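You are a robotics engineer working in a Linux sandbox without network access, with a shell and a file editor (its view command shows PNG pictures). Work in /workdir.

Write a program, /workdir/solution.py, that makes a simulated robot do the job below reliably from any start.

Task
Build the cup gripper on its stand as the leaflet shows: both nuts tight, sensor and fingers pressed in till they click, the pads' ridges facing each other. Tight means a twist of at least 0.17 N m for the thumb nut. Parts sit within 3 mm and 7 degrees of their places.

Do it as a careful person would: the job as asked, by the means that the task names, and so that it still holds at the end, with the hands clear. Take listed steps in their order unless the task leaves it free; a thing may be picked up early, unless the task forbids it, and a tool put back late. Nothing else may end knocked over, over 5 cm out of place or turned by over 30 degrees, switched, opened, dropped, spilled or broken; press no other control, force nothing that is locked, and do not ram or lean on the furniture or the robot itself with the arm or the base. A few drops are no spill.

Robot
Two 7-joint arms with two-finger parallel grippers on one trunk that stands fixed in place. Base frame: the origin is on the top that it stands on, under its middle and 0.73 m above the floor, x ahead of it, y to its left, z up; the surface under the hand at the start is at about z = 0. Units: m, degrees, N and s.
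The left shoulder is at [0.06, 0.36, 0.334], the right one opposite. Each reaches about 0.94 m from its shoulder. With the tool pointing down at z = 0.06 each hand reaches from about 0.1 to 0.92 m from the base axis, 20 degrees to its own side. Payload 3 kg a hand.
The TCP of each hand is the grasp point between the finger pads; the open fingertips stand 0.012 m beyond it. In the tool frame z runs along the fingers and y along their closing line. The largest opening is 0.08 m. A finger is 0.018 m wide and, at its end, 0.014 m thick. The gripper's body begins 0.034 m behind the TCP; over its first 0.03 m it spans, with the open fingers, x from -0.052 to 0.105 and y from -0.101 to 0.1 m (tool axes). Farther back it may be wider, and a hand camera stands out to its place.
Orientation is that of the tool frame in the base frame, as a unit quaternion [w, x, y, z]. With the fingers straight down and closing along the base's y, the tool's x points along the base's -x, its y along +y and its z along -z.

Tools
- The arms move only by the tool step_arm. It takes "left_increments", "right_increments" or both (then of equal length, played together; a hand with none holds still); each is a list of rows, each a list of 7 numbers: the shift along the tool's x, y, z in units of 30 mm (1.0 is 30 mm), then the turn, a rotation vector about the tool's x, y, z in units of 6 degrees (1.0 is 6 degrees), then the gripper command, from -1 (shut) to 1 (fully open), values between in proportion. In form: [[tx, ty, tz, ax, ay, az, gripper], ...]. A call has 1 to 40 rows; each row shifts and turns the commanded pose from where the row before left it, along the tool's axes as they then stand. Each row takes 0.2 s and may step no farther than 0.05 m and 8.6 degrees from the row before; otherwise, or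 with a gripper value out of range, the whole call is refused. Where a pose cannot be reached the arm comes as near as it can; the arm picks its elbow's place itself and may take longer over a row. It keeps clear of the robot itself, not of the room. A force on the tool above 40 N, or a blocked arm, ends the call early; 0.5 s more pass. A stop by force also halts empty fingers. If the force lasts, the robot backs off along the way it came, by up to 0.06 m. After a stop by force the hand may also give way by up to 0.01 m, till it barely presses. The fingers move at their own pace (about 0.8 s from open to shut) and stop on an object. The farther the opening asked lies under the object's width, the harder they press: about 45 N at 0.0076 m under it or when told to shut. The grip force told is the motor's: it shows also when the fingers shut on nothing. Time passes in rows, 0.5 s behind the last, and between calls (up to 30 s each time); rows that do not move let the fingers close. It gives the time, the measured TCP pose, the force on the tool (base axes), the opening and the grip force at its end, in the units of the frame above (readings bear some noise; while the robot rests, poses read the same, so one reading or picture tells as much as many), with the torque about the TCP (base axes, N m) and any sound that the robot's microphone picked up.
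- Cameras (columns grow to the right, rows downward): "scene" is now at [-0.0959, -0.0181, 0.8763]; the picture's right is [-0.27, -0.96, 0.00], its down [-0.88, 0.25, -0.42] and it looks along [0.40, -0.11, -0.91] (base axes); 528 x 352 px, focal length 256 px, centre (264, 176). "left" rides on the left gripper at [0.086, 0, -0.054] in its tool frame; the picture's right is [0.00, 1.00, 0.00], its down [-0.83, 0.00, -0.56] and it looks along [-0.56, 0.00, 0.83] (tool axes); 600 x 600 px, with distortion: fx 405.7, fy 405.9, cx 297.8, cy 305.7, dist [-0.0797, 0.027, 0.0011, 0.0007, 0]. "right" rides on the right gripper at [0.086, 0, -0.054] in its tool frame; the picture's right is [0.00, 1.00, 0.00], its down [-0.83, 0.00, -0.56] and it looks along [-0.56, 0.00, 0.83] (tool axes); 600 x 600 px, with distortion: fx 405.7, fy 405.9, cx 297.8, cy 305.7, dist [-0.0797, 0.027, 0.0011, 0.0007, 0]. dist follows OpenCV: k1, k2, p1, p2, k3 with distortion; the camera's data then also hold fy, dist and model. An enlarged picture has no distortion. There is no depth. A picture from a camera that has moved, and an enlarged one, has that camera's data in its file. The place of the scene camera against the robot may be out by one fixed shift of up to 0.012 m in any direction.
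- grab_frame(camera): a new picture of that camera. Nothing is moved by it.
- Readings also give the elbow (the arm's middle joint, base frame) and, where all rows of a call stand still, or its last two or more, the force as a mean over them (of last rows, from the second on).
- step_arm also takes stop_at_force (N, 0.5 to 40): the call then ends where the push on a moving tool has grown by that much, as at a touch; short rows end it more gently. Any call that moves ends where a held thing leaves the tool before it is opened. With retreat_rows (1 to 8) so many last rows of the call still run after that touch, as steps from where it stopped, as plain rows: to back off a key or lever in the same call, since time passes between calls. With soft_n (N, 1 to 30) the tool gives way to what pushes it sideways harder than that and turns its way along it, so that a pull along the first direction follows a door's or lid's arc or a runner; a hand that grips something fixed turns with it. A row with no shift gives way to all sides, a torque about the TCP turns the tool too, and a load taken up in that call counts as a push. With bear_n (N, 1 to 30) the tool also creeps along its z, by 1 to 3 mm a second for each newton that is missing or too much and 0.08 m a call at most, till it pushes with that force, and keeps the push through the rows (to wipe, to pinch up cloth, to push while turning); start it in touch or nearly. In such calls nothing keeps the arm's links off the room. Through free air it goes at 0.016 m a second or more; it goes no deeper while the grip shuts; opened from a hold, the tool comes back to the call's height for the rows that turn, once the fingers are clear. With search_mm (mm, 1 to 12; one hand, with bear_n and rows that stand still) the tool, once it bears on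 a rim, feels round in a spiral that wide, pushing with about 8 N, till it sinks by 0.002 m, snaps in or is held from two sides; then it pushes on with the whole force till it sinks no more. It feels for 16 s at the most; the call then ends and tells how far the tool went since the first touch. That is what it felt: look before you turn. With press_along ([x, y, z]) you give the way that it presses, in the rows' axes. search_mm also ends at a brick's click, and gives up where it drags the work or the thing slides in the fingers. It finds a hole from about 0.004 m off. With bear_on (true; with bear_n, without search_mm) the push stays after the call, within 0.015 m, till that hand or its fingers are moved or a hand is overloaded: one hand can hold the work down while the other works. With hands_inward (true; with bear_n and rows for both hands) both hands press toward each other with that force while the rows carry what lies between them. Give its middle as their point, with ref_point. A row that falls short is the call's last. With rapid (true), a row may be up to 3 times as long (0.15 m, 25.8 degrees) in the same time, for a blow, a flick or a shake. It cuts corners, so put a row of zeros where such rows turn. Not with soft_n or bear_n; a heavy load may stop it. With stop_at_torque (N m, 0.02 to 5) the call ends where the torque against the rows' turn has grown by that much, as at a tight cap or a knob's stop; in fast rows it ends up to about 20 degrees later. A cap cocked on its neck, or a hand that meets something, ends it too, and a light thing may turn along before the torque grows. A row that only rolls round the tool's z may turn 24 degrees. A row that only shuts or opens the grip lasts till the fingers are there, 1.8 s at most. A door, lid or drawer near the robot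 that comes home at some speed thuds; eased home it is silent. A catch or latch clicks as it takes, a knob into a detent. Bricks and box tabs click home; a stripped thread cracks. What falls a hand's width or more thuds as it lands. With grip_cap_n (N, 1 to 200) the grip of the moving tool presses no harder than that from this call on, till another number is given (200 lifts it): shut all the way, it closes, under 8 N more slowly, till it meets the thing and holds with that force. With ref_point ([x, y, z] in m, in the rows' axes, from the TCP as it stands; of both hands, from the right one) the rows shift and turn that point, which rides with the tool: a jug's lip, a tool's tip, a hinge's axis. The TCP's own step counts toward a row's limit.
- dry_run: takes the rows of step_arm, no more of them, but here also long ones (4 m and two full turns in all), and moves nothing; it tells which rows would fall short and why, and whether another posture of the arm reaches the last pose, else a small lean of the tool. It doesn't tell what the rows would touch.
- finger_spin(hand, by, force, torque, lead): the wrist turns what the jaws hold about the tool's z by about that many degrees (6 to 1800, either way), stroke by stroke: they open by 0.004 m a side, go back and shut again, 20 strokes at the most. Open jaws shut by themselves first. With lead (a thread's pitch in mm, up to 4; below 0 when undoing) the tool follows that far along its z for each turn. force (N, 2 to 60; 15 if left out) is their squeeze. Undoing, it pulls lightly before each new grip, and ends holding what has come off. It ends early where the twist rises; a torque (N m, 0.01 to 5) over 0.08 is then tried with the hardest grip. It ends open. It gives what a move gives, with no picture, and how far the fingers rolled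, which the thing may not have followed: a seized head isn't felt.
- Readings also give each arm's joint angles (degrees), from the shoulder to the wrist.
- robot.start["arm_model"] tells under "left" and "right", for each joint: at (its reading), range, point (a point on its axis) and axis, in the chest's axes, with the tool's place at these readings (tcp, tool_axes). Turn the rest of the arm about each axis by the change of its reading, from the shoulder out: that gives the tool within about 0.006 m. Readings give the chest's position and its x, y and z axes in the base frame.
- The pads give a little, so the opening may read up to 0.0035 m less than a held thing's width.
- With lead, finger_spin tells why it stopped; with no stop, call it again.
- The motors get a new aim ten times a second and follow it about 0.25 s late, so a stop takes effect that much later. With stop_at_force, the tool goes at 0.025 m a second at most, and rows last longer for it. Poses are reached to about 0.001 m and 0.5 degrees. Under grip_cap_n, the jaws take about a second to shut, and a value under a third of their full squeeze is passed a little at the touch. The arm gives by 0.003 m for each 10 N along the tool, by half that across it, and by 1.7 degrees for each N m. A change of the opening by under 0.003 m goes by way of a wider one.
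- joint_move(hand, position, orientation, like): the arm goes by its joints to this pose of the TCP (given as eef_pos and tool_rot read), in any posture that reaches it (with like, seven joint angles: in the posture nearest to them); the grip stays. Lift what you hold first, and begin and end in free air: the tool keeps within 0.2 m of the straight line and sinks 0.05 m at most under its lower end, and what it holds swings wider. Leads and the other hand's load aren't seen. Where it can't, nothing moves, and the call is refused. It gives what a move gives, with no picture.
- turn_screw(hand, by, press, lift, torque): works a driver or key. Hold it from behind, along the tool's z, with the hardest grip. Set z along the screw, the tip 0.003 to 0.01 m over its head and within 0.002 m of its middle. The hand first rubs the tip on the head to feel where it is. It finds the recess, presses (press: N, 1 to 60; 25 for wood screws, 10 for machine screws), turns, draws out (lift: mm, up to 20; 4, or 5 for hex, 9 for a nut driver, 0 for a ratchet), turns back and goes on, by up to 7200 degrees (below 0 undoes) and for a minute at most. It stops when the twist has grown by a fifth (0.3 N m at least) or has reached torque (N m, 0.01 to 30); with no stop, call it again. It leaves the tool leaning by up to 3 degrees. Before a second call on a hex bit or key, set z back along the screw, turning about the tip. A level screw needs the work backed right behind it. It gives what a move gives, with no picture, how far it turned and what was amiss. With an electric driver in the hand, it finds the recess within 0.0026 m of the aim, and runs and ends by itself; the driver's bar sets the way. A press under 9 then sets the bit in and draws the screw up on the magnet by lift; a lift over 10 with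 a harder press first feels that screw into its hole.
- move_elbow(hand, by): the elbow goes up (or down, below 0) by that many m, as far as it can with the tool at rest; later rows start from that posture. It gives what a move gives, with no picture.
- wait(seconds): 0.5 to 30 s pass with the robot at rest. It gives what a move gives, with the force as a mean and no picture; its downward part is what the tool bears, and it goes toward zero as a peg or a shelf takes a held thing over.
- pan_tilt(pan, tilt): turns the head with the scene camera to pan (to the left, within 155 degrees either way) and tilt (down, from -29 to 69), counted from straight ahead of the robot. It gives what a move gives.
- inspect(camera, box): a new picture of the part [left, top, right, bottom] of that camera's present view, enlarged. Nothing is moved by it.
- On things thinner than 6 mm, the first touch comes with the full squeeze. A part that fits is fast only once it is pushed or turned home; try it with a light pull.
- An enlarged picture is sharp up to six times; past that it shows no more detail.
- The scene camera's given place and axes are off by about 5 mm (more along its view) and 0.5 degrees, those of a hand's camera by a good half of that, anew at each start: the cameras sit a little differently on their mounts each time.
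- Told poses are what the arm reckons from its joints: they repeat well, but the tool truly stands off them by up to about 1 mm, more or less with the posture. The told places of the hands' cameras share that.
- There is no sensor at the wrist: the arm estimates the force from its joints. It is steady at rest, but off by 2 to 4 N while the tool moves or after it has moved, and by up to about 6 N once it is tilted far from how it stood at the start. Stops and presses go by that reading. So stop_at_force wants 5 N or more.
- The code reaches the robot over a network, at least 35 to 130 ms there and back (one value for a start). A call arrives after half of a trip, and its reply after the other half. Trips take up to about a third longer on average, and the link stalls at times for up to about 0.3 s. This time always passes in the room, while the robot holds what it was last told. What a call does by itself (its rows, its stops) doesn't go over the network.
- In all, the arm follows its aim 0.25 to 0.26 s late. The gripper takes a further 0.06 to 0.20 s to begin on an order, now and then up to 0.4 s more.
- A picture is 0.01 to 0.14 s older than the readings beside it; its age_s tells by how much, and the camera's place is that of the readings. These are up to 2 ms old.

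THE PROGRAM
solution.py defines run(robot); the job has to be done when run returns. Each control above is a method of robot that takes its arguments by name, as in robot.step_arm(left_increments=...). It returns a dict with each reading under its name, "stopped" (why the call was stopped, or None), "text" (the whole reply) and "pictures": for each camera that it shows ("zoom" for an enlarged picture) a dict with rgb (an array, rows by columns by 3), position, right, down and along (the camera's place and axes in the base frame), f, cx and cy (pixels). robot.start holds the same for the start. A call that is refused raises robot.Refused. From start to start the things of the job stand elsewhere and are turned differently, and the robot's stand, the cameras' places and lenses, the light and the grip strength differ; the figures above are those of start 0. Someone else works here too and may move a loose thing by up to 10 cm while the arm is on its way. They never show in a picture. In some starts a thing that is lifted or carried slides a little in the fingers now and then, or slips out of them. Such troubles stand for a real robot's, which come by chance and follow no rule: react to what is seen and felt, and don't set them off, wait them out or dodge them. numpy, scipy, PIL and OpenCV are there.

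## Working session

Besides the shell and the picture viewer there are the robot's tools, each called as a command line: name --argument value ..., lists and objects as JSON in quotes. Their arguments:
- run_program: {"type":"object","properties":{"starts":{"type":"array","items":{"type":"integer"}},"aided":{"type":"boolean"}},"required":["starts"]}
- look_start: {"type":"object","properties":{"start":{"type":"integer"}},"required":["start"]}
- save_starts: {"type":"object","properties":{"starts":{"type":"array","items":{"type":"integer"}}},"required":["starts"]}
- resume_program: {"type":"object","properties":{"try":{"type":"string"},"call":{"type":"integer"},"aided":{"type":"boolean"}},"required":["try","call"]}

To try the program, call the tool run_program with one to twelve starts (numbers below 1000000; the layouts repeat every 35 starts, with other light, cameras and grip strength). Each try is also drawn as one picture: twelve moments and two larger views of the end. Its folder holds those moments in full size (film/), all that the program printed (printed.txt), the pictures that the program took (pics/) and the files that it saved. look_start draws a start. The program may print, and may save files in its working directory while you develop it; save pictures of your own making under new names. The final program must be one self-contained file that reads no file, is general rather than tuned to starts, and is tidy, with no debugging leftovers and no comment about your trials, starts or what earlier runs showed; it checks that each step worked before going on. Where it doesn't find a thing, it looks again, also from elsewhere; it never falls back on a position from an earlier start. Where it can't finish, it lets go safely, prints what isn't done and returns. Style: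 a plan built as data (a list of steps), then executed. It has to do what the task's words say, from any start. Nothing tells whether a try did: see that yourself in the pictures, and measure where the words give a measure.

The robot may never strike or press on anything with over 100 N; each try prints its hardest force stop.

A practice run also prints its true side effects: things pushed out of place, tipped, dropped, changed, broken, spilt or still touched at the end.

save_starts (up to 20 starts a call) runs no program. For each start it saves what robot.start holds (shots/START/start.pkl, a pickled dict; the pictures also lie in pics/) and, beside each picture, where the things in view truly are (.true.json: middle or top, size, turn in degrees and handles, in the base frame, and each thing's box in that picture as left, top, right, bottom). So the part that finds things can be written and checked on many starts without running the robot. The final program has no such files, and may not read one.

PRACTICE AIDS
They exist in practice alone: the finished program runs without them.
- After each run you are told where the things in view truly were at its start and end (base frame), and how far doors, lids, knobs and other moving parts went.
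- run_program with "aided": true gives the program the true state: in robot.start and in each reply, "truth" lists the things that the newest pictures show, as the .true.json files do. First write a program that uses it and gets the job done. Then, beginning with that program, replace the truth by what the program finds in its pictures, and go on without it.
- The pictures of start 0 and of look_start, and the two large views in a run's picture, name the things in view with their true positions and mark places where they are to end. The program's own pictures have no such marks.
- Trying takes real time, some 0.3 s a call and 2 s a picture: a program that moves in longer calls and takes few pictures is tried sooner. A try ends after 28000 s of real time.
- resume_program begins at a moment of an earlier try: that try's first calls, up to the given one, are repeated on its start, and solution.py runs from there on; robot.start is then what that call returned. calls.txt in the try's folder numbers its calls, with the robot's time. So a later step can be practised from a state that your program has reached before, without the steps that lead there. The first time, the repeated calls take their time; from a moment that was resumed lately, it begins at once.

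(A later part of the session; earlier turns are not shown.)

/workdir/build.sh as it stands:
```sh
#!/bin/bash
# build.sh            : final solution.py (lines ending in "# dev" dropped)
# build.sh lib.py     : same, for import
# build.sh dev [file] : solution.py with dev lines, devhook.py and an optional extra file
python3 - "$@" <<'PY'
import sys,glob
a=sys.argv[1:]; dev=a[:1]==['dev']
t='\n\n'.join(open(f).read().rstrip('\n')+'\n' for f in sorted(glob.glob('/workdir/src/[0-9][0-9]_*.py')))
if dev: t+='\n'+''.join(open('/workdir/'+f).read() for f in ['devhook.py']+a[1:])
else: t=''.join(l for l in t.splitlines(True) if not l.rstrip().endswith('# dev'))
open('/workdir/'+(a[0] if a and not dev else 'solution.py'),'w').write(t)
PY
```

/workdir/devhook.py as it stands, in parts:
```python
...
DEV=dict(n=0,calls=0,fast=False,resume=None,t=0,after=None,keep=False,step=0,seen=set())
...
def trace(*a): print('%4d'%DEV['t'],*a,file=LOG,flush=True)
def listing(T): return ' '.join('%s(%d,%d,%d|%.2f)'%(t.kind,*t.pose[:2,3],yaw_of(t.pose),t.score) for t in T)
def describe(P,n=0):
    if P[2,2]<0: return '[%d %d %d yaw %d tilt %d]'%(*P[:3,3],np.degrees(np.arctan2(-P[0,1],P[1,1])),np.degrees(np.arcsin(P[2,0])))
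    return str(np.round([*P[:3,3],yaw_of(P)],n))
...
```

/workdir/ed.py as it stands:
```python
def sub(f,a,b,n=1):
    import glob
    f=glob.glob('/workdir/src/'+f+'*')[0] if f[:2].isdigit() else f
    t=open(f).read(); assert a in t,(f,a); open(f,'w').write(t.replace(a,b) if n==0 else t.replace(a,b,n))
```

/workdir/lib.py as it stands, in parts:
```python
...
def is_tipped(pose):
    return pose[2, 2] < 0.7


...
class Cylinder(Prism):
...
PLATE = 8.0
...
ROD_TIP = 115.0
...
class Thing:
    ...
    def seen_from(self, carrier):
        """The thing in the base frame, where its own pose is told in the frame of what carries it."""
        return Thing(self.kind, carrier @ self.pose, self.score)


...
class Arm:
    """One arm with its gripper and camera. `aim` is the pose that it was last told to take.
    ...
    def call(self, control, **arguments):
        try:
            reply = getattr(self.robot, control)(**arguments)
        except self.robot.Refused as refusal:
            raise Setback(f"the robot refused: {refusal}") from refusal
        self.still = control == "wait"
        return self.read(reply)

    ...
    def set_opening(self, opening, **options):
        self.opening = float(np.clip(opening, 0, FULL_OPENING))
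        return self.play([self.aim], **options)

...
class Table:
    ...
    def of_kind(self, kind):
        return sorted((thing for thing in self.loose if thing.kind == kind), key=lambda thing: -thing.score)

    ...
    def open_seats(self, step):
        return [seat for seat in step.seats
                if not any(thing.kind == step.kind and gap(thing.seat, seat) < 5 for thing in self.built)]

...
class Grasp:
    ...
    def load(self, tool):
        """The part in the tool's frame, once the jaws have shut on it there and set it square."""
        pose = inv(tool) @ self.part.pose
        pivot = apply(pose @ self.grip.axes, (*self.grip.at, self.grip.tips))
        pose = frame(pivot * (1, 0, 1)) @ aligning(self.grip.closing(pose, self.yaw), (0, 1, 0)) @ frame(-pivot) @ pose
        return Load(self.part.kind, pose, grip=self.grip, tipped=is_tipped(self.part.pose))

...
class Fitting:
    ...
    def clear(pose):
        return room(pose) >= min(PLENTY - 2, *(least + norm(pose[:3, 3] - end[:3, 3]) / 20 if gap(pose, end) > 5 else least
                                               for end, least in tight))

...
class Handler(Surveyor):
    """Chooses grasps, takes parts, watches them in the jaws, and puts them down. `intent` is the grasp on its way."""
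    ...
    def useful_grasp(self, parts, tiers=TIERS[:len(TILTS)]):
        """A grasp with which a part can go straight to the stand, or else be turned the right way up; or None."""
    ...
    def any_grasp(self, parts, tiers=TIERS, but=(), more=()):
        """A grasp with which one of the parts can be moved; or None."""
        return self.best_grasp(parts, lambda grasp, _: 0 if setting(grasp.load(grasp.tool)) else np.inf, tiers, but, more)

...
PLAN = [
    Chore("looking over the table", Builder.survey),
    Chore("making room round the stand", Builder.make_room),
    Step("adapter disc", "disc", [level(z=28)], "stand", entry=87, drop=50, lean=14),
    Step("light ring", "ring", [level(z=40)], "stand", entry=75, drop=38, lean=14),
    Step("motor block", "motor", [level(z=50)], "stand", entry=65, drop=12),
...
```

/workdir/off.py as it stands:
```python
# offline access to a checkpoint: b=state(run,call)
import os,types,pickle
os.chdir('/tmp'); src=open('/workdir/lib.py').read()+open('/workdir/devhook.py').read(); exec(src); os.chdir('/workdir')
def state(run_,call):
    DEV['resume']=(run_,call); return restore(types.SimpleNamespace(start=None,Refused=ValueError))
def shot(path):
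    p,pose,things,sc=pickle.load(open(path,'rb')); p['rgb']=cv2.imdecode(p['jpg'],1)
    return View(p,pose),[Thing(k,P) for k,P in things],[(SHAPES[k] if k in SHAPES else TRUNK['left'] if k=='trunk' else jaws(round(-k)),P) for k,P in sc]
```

View /tmp/m.jpg

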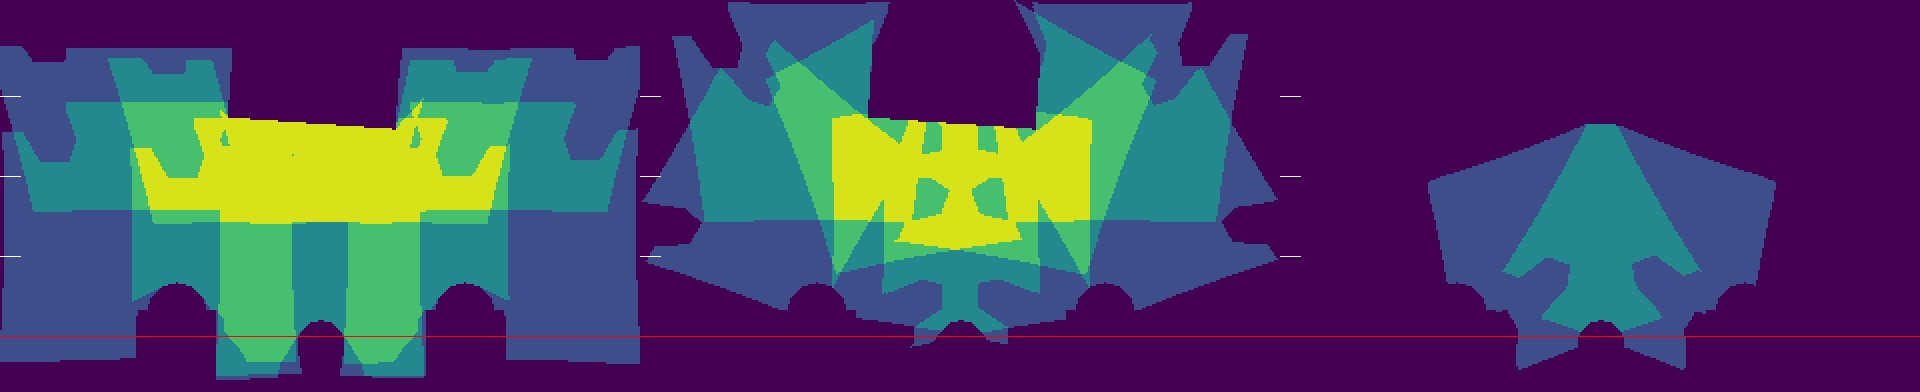

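```bash
cd /workdir; export OMP_NUM_THREADS=1; python3 - <<'E'
from ed import sub
sub('60','''    """The poses by which a part is lifted off the table, or out of what it sits in."""
    rise = 34 if part.bottom > PLATE + 1.5 and not is_tipped(part.pose) else 6
''','''    """The poses by which a part is lifted off the table, out of the holder, or clear of what is on the stand."""
    socketed = part.bottom > PLATE + 1.5 and not is_tipped(part.pose)
    rise = max(34, ROD_TIP + 6 - part.bottom) if part.bottom > PEDESTAL - 3 else 34 if socketed else 6
''')
sub('20','PLATE = 8.0\n','PLATE = 8.0\nPEDESTAL = 28.0\n')
sub('20','Cylinder(31, 20, 28, 0.8)','Cylinder(31, 20, PEDESTAL, 0.8)')
sub('20','Cylinder(2.85, 28, ROD_TIP','Cylinder(2.85, PEDESTAL, ROD_TIP')
E
cat > x_drop.py <<'E'
# stress test: opens the jaws once per part at a random moment, unknown to the program
import re
NO=int((re.findall(r'start(\d+)',os.getcwd()) or [0])[-1]); RNG=np.random.default_rng(NO)
EARLY=('disc','ring','motor','rail','pinion','slide','stop','cover'); LATE=('nut','sensor','finger','pad')
DROPS=collections.Counter(EARLY+('slide','stop') if NO%2 else LATE+('nut','finger','pad'))
DEV.update(fast=False,keep=False,most=40,until='nut' if NO%2 else None,mode=None,looks=0,seats=set())
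def let_fall(arm,why):
    DEV['mode']=None; trace('FORCED DROP',why,arm.load.kind,arm.load.seen_from(arm.pose).middle)
    arm.set_opening(arm.width+8); arm.set_opening(0); arm.call('wait',seconds=.5)
_take,_check,_follow=Handler.take,Handler.check_load,Arm.follow
def take(s,g):
    k=g.part.kind; key=(k,len(s.table.open_seats(s.table.steps[k]))); DEV['mode']=None
    if DROPS[k] and getattr(PLAN[DEV['step']],'kind',0)==k and key not in DEV['seats']:
        DEV['seats'].add(key); DEV['mode']=RNG.choice(['lift','way','beside','hover'],p=(.15,.25,.3,.3))
    DEV['looks']=0; _take(s,g)
def check(s,arm,view=None):
    DEV['looks']+=1
    if DEV['mode']==('lift' if DEV['looks']==1 else 'beside' if view is None else 'hover'): let_fall(arm,DEV['mode'])
    _check(s,arm,view)
def follow(arm,path):
    if arm.load and DEV['mode']=='way':
        _follow(arm,path[:max(2,int(len(path)*RNG.uniform(.2,.9)))]); let_fall(arm,'way'); return False
    return _follow(arm,path)
Handler.take,Handler.check_load,Arm.follow=take,check,follow
E
./build.sh lib.py; cat > /tmp/a.py <<'E'
import sys; sys.path.insert(0,'/workdir')
from off import *
b=state('031_start106',950); P=b.table.of_kind('finger'); print(listing(P))
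for a in b.arms: a.shunned.clear()
t0=time.time(); g=b.useful_grasp(P) or b.any_grasp(P); print(g and (g.arm.name,describe(g.tool),g.grip.width,g.skew,g.opening),time.time()-t0)
E
python3 /tmp/a.py; (timeout 400 python3 t_plan.py 0 6 12 23 26 &  timeout 400 python3 t_plan.py 3 14 17 21 28; wait) | cut -c1-400; sed -n 1,40p t_run.py
```

```text
finger(533,-69,-57|2.00)
('right', '[548 -104 15 yaw 40 tilt -12]', np.float64(72.10000000000008), 0, 80.0) 0.22776460647583008
3 17s PUT cover(357,220)r t24 s0->(470,270) z1.0 | PUT rail(251,87)r t0 s0->(350,-270) z1.0
14 21s PUT nut(343,-33)r t0 s0->(410,-150) z1.0 | PUT rail(261,59)r t0 s0->(290,240) z1.0 | PUT cover(502,160)l t0 s0->(470,240) z1.0 | pad(99,-200)r t45 s0 | PUT pad(99,-200)r t45 s0->(290,-180) z1.0
0 39s slide(258,-245)r t56 s0 | PUT slide(258,-245)r t56 s0->(260,30) z1.0 | sensor(239,-469)r t36 s0 | pad(73,-479)r t56 s0 | PUT pad(73,-479)r t56 s0->(320,60) z1.0
6 16s PUT pinion(341,151)r t0 s0->(290,240) z1.0 | stop(233,461)l t45 s0 | PUT stop(233,461)l t45 s0->(290,240) z1.0 | nut(115,-233)r t45 s0 | PUT nut(115,-233)r t45 s0->(290,-210) z1.0 | pad(175,-275)l t45 s0 | PUT pad(175,-275)l t45 s0->(290,-240) z1.0
12 24s PUT sensor(407,-112)l t0 s0->(350,60) z1.0 | PUT slide(429,-234)r t12 s0->(470,29) z1.0 | PUT nut(288,-200)l t12 s0->(440,30) z1.0
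17 57s PUT stop(423,-112)l t0 s0->(440,60) z1.0 | PUT nut(329,-245)l t0 s0->(410,150) z1.0 | PUT slide(127,-18)r t0 s0->(200,0) z1.0 | PUT slide(142,-224)l t22 s0->(200,-29) z1.0 | PUT sensor(524,-59)l t0 s0->(320,60) z1.0 | PUT cover(512,-53)l t0 s0->(470,30) z1.0
23 31s PUT stop(479,180)l t12 s0->(350,-60) z1.0 | PUT nut(521,108)r t12 s0->(350,-60) z1.0
21 25s PUT slide(588,-240)r t0 s0->(560,-240) z1.0 | stop(58,191)r t45 s0 | PUT stop(58,191)r t45 s0->(290,240) z1.0 | stop(632,281)l t56 s0 | PUT stop(632,281)l t56 s0->(380,270) z1.0 | PUT nut(280,-14)r t12 s0->(290,240) z1.0
26 24s PUT slide(394,-114)l t0 s0->(470,120) z1.0 | PUT slide(198,-66)l t0 s0->(350,210) z1.0 | stop(105,236)l t56 s0 | PUT stop(105,236)l t56 s0->(290,240) z1.0 | PUT cover(45,97)l t24 s15->(290,210) z1.0 | pad(199,-350)r t45 s0 | PUT pad(199,-350)r t45 s0->(500,-300) z1.0
28 26s PUT sensor(349,74)r t0 s0->(530,60) z1.0
exec(open('/workdir/off.py').read())
import glob,re
for run_ in sys.argv[1:]:
    print(run_)
    for f in sorted(glob.glob('/workdir/runs/%s/o*.pkl'%run_)):
        n=f.split('/')[-1]
        if not re.search(r'(seat|hover)_(slide|finger|pad)',n): continue
        v,T,sc=shot(f); t=T[0]
        xs=np.arange(-6,6.1,.5)
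        s=np.array([edge_score(v,t.shape,t.pose@level(x),sc) for x in xs])
        best=t.pose@level(xs[s.argmax()])
        best=fit([(v,sc)],t.shape,best,(1,.5,0,0,0,.5),(.7,.5,.35,.35))
        print(n[:-4].ljust(20),np.round(t.pose[:3,3],1),'->',np.round(best[:3,3],1),'%.2f'%s[12],'%.2f'%edge_score(v,t.shape,best,sc),' '.join('%d'%(10*x) for x in s))
```

```bash
cd /workdir; wc -l src/*; cat x.py; cat x_drop.py; cat build.sh
```

```text
    19 src/00_head.py
   290 src/10_geometry.py
    66 src/20_parts.py
   157 src/30_vision.py
   257 src/35_detect.py
   115 src/37_locate.py
   305 src/40_arm.py
    46 src/50_room.py
   127 src/55_table.py
   285 src/60_planning.py
   209 src/70_survey.py
   258 src/72_handler.py
   344 src/75_builder.py
    83 src/80_plan.py
    44 src/kin0.py
  2605 total
DEV.update(fast=False,keep=False,resume=('031_start123',857),until='finger',most=2)
# stress test: opens the jaws once per part at a random moment, unknown to the program
import re
NO=int((re.findall(r'start(\d+)',os.getcwd()) or [0])[-1]); RNG=np.random.default_rng(NO)
EARLY=('disc','ring','motor','rail','pinion','slide','stop','cover'); LATE=('nut','sensor','finger','pad')
DROPS=collections.Counter(EARLY+('slide','stop') if NO%2 else LATE+('nut','finger','pad'))
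DEV.update(fast=False,keep=False,most=40,until='nut' if NO%2 else None,mode=None,looks=0,seats=set())
def let_fall(arm,why):
    DEV['mode']=None; trace('FORCED DROP',why,arm.load.kind,arm.load.seen_from(arm.pose).middle)
    arm.set_opening(arm.width+8); arm.set_opening(0); arm.call('wait',seconds=.5)
_take,_check,_follow=Handler.take,Handler.check_load,Arm.follow
def take(s,g):
    k=g.part.kind; key=(k,len(s.table.open_seats(s.table.steps[k]))); DEV['mode']=None
    if DROPS[k] and getattr(PLAN[DEV['step']],'kind',0)==k and key not in DEV['seats']:
        DEV['seats'].add(key); DEV['mode']=RNG.choice(['lift','way','beside','hover'],p=(.15,.25,.3,.3))
    DEV['looks']=0; _take(s,g)
def check(s,arm,view=None):
    DEV['looks']+=1
    if DEV['mode']==('lift' if DEV['looks']==1 else 'beside' if view is None else 'hover'): let_fall(arm,DEV['mode'])
    _check(s,arm,view)
def follow(arm,path):
    if arm.load and DEV['mode']=='way':
        _follow(arm,path[:max(2,int(len(path)*RNG.uniform(.2,.9)))]); let_fall(arm,'way'); return False
    return _follow(arm,path)
Handler.take,Handler.check_load,Arm.follow=take,check,follow
#!/bin/bash
# build.sh            : final solution.py (lines ending in "# dev" dropped)
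# build.sh lib.py     : same, for import
# build.sh dev [file] : solution.py with dev lines, devhook.py and an optional extra file
python3 - "$@" <<'PY'
import sys,glob
a=sys.argv[1:]; dev=a[:1]==['dev']
t='\n\n'.join(open(f).read().rstrip('\n')+'\n' for f in sorted(glob.glob('/workdir/src/[0-9][0-9]_*.py')))
if dev: t+='\n'+''.join(open('/workdir/'+f).read() for f in ['devhook.py']+a[1:])
else: t=''.join(l for l in t.splitlines(True) if not l.rstrip().endswith('# dev'))
open('/workdir/'+(a[0] if a and not dev else 'solution.py'),'w').write(t)
PY
```

```bash
cd /workdir; cat src/00_head.py src/10_geometry.py src/20_parts.py
```

```text
"""Builds the cup gripper on its stand.

Lengths are in millimetres and angles in degrees, except in the calls to the robot.
"""
import collections
import contextlib
import functools
import itertools
from dataclasses import dataclass, field

import cv2
import numpy as np
from numpy.linalg import inv, norm
from scipy.ndimage import minimum_filter1d
from scipy.optimize import least_squares
from scipy.spatial import ConvexHull, cKDTree
from scipy.spatial.transform import Rotation

cv2.setNumThreads(1)
# ---------------------------------------------------------------- geometry

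def rotation(vector):
    """Rotation matrix of a rotation vector in degrees."""
    return cv2.Rodrigues(np.radians(np.asarray(vector, float)))[0]


def rotation_vector(matrix):
    return Rotation.from_matrix(matrix).as_rotvec(degrees=True)


def frame(position=(0, 0, 0), axes=np.eye(3)):
    result = np.eye(4)
    result[:3, :3], result[:3, 3] = axes, position
    return result


def level(x=0.0, y=0.0, z=0.0, yaw=0.0):
    """An upright frame."""
    return frame((x, y, z), rotation((0, 0, yaw)))


def twist(values):
    """A frame from a shift and a rotation vector."""
    return frame(values[:3], rotation(values[3:]))


def offset(a, b):
    """The twist that leads from frame a to frame b, in a's axes."""
    step = inv(a) @ b
    return np.r_[step[:3, 3], rotation_vector(step[:3, :3])]


def apply(pose, points):
    return np.asarray(points, float) @ pose[:3, :3].T + pose[:3, 3]


def yaw_of(pose):
    return np.degrees(np.arctan2(pose[1, 0], pose[0, 0]))


def wrap(angle, period=360.0):
    return (angle + period / 2) % period - period / 2


def unit(vectors):
    return vectors / np.maximum(norm(vectors, axis=-1, keepdims=True), 1e-9)


def lifted(pose, height):
    return level(z=height) @ pose


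def gap(a, b):
    """Level distance between the origins of two frames."""
    return norm(a[:2, 3] - b[:2, 3])


def near(a, b, distance, angle):
    way = offset(a, b)
    return norm(way[:3]) < distance and norm(way[3:]) < angle


def within(point, bounds):
    return bool(np.all((bounds[0] < point[:2]) & (point[:2] < bounds[1])))


def upright(pose):
    """The pose, set level on the table."""
    return level(*pose[:2, 3], 0, yaw_of(pose))


def is_tipped(pose):
    return pose[2, 2] < 0.7


def posture(pose):
    """1 for a thing that stands upright, 0 for one on its side and -1 for one that is upside down."""
    return np.digitize(pose[2, 2], (-0.5, 0.9)) - 1


def is_flat(pose):
    """Whether a thing lies level on one of its faces."""
    return abs(pose[2, :3]).max() > 0.9995


def leeway(pose, shift, rise, turn):
    """How far each of a thing's six freedoms may be off. One that lies flat keeps lying as it does."""
    up = abs(pose[2, :3]) > 0.7
    return np.r_[np.where(up, rise, shift), np.where(up, turn, 0)] if is_flat(pose) else np.repeat((shift, 3.0), 3)


def aligning(a, b):
    """The least turn that takes direction a to direction b, as a frame."""
    return frame(axes=Rotation.align_vectors([b], [a])[0].as_matrix())


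def rectangle(x0, x1, y0, y1):
    return np.array([(x0, y0), (x1, y0), (x1, y1), (x0, y1)], float)


def circle(radius, x=0.0, y=0.0, corners=32):
    angles = np.linspace(0, 2 * np.pi, corners, endpoint=False)
    return np.c_[x + radius * np.cos(angles), y + radius * np.sin(angles)]


def at_height(points, z):
    return np.c_[points, np.full(len(points), z)]


def walk(outline, spacing):
    """Points along a closed counter-clockwise outline, with their outward normals."""
    points, normals = [], []
    for a, b in zip(outline, np.roll(outline, -1, axis=0)):
        count = max(1, round(norm(b - a) / spacing))
        points.append(a + np.outer((np.arange(count) + 0.5) / count, b - a))
        normals.append(np.tile(unit(np.array([b[1] - a[1], a[0] - b[0]])), (count, 1)))
    return np.vstack(points), np.vstack(normals)


class Prism:
    """An upright convex solid. Its top edge may have a `bevel`, and its bottom edge a `chamfer`."""

    def __init__(self, outline, bottom, top, bevel=0.0, chamfer=0.0):
        self.outline, self.bottom, self.top = np.array(outline, float), bottom, top
        self.wall = bottom + chamfer, top - bevel
        points, normals = walk(self.outline, np.inf)
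        sides = np.c_[at_height(normals, 0), np.sum(points * normals, axis=1)]
        slopes = [(sides + (0, 0, way, way * z)) / np.sqrt(2)
                  for way, z, size in zip((-1, 1), self.wall, (chamfer, bevel)) if size]
        self.planes = np.vstack([sides, [(0, 0, 1, top), (0, 0, -1, -bottom)], *slopes])
        self.corners = np.vstack([at_height(self.outline, bottom), at_height(self.outline, top)])

    def distance(self, points):
        """How far at least the points lie outside; below zero inside."""
        return np.max(self.planes[:, :3] @ points.T - self.planes[:, 3:], axis=0)

    def hides(self, points, eye):
        """Which of the lines from the points to the eye pass through this solid."""
        outside = self.planes[:, :3] @ points.T - self.planes[:, 3:]
        rate = (self.planes[:, :3] @ eye - self.planes[:, 3])[:, None] - outside + 1e-9
        crossing, leaving = -outside / rate, rate > 0
        return np.where(leaving, 0, crossing).max(axis=0) < np.where(leaving, crossing, 1).min(axis=0)

    def rims(self, spacing):
        """Rows of point, tangent and the normals of the two faces that meet there."""
        points, normals = walk(self.outline, spacing)
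        side, up = at_height(normals, 0), np.tile((0, 0, 1.0), (len(points), 1))
        return [np.c_[at_height(points, z), np.cross(up, side), side, unit(way * up + (z != end) * side)]
                for way, z, end in zip((-1, 1), self.wall, (self.bottom, self.top))]

    def heights(self, spacing):
        low, high = self.wall
        count = max(1, round((high - low) / spacing))
        return low + (np.arange(count) + 0.5) / count * (high - low)

    def edges(self, spacing):
        rows = self.rims(spacing)
        normals = self.planes[:len(self.outline), :3]
        for corner, after, before in zip(self.outline, normals, np.roll(normals, 1, axis=0)):
            if after @ before < 0.6:
                rows.append([(*corner, z, 0, 0, 1, *after, *before) for z in self.heights(spacing)])
        return np.vstack(rows)

    def limbs(self, eye, spacing):
        """Edges that depend on the point of view."""
        return np.zeros((0, 12))


class Cylinder(Prism):
    def __init__(self, radius, bottom, top, bevel=0.0, x=0.0, chamfer=0.0):
        super().__init__(circle(radius, x, 0, 48 if radius > 20 else 32 if radius > 6 else 16), bottom, top, bevel, chamfer)
        self.radius, self.centre = radius, np.array([x, 0])

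    def limbs(self, eye, spacing):
        towards = eye[:2] - self.centre
        if norm(towards) < 2 * self.radius:
            return np.zeros((0, 12))
        rows = []
        for side in (-1, 1):
            angle = np.arctan2(towards[1], towards[0]) + side * np.arccos(self.radius / norm(towards))
            out = np.array([np.cos(angle), np.sin(angle), 0])
            rows += [(*(self.centre + self.radius * out[:2]), z, 0, 0, 1, *out, *out) for z in self.heights(spacing)]
        return np.array(rows)


def box(half_x, half_y, bottom, top, bevel=0.0, x=0.0, y=0.0, chamfer=0.0):
    return Prism(rectangle(x - half_x, x + half_x, y - half_y, y + half_y), bottom, top, bevel, chamfer)


class Body:
    """Solids that belong together."""

    def __init__(self, solids):
        self.solids = solids
        self.corners = np.vstack([solid.corners for solid in solids])
        self.low, self.high = self.corners.min(axis=0), self.corners.max(axis=0)
        self.middle = (self.low + self.high) / 2
        self.radius = norm(self.corners - self.middle, axis=1).max()
        self.planes = np.vstack([solid.planes for solid in solids])
        self.first_planes = np.cumsum([0] + [len(solid.planes) for solid in solids[:-1]])

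    def distance(self, points):
        outside = points @ self.planes[:, :3].T - self.planes[:, 3]
        return np.maximum.reduceat(outside, self.first_planes, axis=1).min(axis=1)

    def holds(self, points):
        return self.distance(points) < 0

    def hides(self, points, eye):
        aside = self.middle - eye
        result = aside @ aside - np.maximum(unit(points - eye) @ aside, 0) ** 2 < self.radius ** 2
        if result.any():
            result[result] = np.any([solid.hides(points[result], eye) for solid in self.solids], axis=0)
        return result


def lowest(body, pose):
    return (body.corners @ pose[2, :3]).min() + pose[2, 3]


def hidden(points, eye, screens):
    """Which points lie behind any of the (body, pose) pairs."""
    result = np.zeros(len(points), bool)
    for body, pose in screens:
        back = inv(pose)
        result |= body.hides(apply(back, points), apply(back, eye))
    return result


class Shape(Body):
    """A body that is known by its edges. The mouths of its holes are given as (outline, height)."""

    def __init__(self, solids, holes=(), spacing=2.0):
        super().__init__(solids)
        self.holes, self.spacing = holes, spacing
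        rows = np.vstack([solid.edges(spacing) for solid in solids])
        point, first, second = rows[:, :3], rows[:, 6:9], rows[:, 9:]
        filled = sum(self.holds(point + 0.1 * way).astype(int)
                     for way in (first + second, first - 1.3 * second, second - 1.3 * first))
        rows = [rows[filled % 2 == 0]]
        for outline, z in holes:
            points, normals = walk(outline, spacing)
            up = np.tile((0, 0, 1.0), (len(points), 1))
            out = up if z > self.low[2] else -up
            sunk = self.holds(at_height(points, z) + 0.2 * out)
            rows.append(np.c_[at_height(points, z), np.cross(up, at_height(normals, 0)), out * (1 + 4 * sunk)[:, None], out])
        self.fixed_edges = np.vstack(rows)
        self.cloud = self.surface(max(spacing, 2.5))

    def edges(self, eye):
        """Points and tangents of the edges that show from the eye."""
        rows = np.vstack([self.fixed_edges] + [solid.limbs(eye, self.spacing) for solid in self.solids])
        shown = ~self.hides(rows[:, :3] + 0.15 * (rows[:, 6:9] + rows[:, 9:]), eye)
        return rows[shown, :3], rows[shown, 3:6]

    def tops(self, spacing):
        """Points on the faces that look up."""
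        xs, ys = (np.arange(self.low[i] + spacing / 2, self.high[i], spacing) for i in (0, 1))
        grid = np.stack(np.meshgrid(xs, ys), axis=-1).reshape(-1, 2)
        found = []
        for solid in self.solids:
            points = at_height(grid, solid.top + 0.1)
            found.append(points[(solid.distance(points - (0, 0, 0.2)) < 0) & ~self.holds(points)])
        found = np.vstack(found)
        for outline, z in self.holes:
            found = found[Prism(outline, z - 1, z + 1).distance(found) > 0]
        return found

    def surface(self, spacing):
        """Points all over the sides and tops, for keeping clear of them."""
        walls = [at_height(np.vstack([solid.outline, walk(solid.outline, spacing)[0]]), z) for solid in self.solids
                 for z in np.linspace(solid.bottom, solid.top, 2 + int((solid.top - solid.bottom) / (2 * spacing)))]
        return np.vstack(walls + [self.tops(2 * spacing)])


class Group:
    """(shape, pose) pairs that are seen as one shape."""

    def __init__(self, members):
        self.members = members
        self.corners = np.vstack([apply(pose, shape.corners) for shape, pose in members])
        self.middle = (self.corners.min(axis=0) + self.corners.max(axis=0)) / 2

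    def edges(self, eye):
        found = [(shape.edges(apply(inv(pose), eye)), pose) for shape, pose in self.members]
        points = np.vstack([apply(pose, points) for (points, _), pose in found])
        tangents = np.vstack([tangents @ pose[:3, :3].T for (_, tangents), pose in found])
        shown = ~hidden(points + 0.8 * unit(eye - points), eye, self.members)
        return points[shown], tangents[shown]
# ------------------------------------------------------------------- parts

EDGE_CONTRAST = 0.06
PLATE = 8.0
PEDESTAL = 28.0
ROD = 20.0
ROD_TIP = 115.0
THREAD_PITCH = 1.0


def rod_holes(radius, z):
    return [(circle(radius, x, corners=20), z) for x in (-ROD, ROD)]


def rounded(half_x, half_y, radius):
    arc = circle(radius, corners=16)
    return np.vstack([np.roll(arc, -4 * i, axis=0)[:5] + (sx * (half_x - radius), sy * (half_y - radius))
                      for i, (sx, sy) in enumerate(((1, 1), (-1, 1), (-1, -1), (1, -1)))])


def teeth(count, outline, bottom, top):
    return [Prism(outline @ rotation((0, 0, 360 * i / count))[:2, :2], bottom, top) for i in range(count)]


SHAPES = dict(
    stand=Shape([box(69.7, 54.7, 0, PLATE, 0.9), Cylinder(24, PLATE, 20), Cylinder(31, 20, PEDESTAL, 0.8)]
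                + [Cylinder(2.85, PEDESTAL, ROD_TIP, 1, x) for x in (-ROD, ROD)],
                [(circle(4.15, x, y, 16), 8.8) for x in (-58, 58) for y in (-43, 43)], 3),
    disc=Shape([Cylinder(29, 0.3, 11.7)], rod_holes(3.55, 11.7)),
    ring=Shape([Cylinder(29, 0.3, 9.8)], rod_holes(3.55, 9.8) + [(circle(11.05), 9.8)]),
    motor=Shape([Cylinder(29, 0.3, 29.8), Cylinder(3, 29.8, 48, 1)], rod_holes(3.5, 29.8)),
    rail=Shape([box(82, 26, 0, 8)] + [box(83, 3.1, 8, 19, 1.3, y=y) for y in (-22.9, 22.9)]
               + [box(2, 19.8, 8, 19, 1.3, x) for x in (-81, 81)] + [box(4.2, 8.1, 8, 18.1, x=x) for x in (-28.9, 28.9)]
               + [box(6.3, 4.6, 8, 19, 1.3, x, y) for x in (-72.7, 72.7) for y in (-15.2, 15.2)],
               rod_holes(3.5, 8) + [(circle(3.5, corners=20), 8)], 3),
    pinion=Shape([Cylinder(8.1, 0, 10, 0.4)] + teeth(16, rectangle(7.5, 9.1, -0.68, 0.68), 0.4, 9.5),
                 [(circle(3.2, corners=20), 9.2), (circle(4, corners=20), 10)], 1.5),
    slide=Shape([box(12, 19.2, 0, 22, 1.5, chamfer=0.8), Prism(rectangle(12, 80.2, -19.2, -9.3), 0, 9.6, chamfer=0.3)],
                [(rectangle(-5.25, 5.25, -11.25, 11.25), 22)]),
    stop=Shape([box(6, 10.2, 0, 22, 0.3, chamfer=1)], spacing=1.5),
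    cover=Shape([Prism(rounded(32, 26, 3), 0, 10)], rod_holes(3.7, 10) + [(circle(5, corners=20), 10)]),
    nut=Shape([Cylinder(6, 0, 4.4), Cylinder(11.55, 4.4, 16, 0.4, chamfer=1)],
              [(circle(3.7, corners=20), z) for z in (0, 16)], 1.5),
    sensor=Shape([Cylinder(4.3, 0, 7.5, chamfer=1), Cylinder(7, 7.5, 31, 1)], [(circle(4, corners=20), 31)], 1.5),
    finger=Shape([box(4, 10, 0, 14), box(6.9, 14, 14, 30, 0.5, chamfer=1), box(4, 11, 30, 72, 1.2)]),
    pad=Shape([box(8.5, 15.5, 0, 34, 0.5, chamfer=1),
               Prism([(8.5, 3), (15, 12.5), (15, 15.5), (8.5, 15.5)], 0, 34),
               Prism([(8.5, -3), (8.5, -15.5), (15, -15.5), (15, -12.5)], 0, 34)],
              [(rectangle(-4.7, 4.7, -11.7, 11.7), 0)], 1.5),
    holder=Shape([box(85, 28, 0, 12, 0.5)] + [box(8, 14.5, 12, 24, 0.8, x) for x in (-62, 62)]
                 + [Cylinder(8, 12, 18)], spacing=4),
    leaflet=Shape([Prism([(-96, 0), (96, 0), (0, 265)], -210, 210)], spacing=8),
    notebook=Shape([box(77, 105, 0, 13)], spacing=6),
)


def trunk(left_shoulder, right_shoulder):
    """The robot's mast and the feet and shoulders of its arms. A shoulder is slim on the side that its arm works on."""
    solids = [Prism(circle(60, -18, 0, 12), 0, 120), box(45, 26, 120, 600, x=-15)]
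    for y, radius in ((360, left_shoulder), (-360, right_shoulder)):
        solids += [box(85, 98, 0, 60, x=-15, y=y), Prism(circle(76, 60, y, 12), 0, 190),
                   Prism(circle(radius, 60, y, 12), 190, 420)]
    return Shape(solids, spacing=12)


TRUNK = dict(left=trunk(80, 125), right=trunk(125, 80))
```

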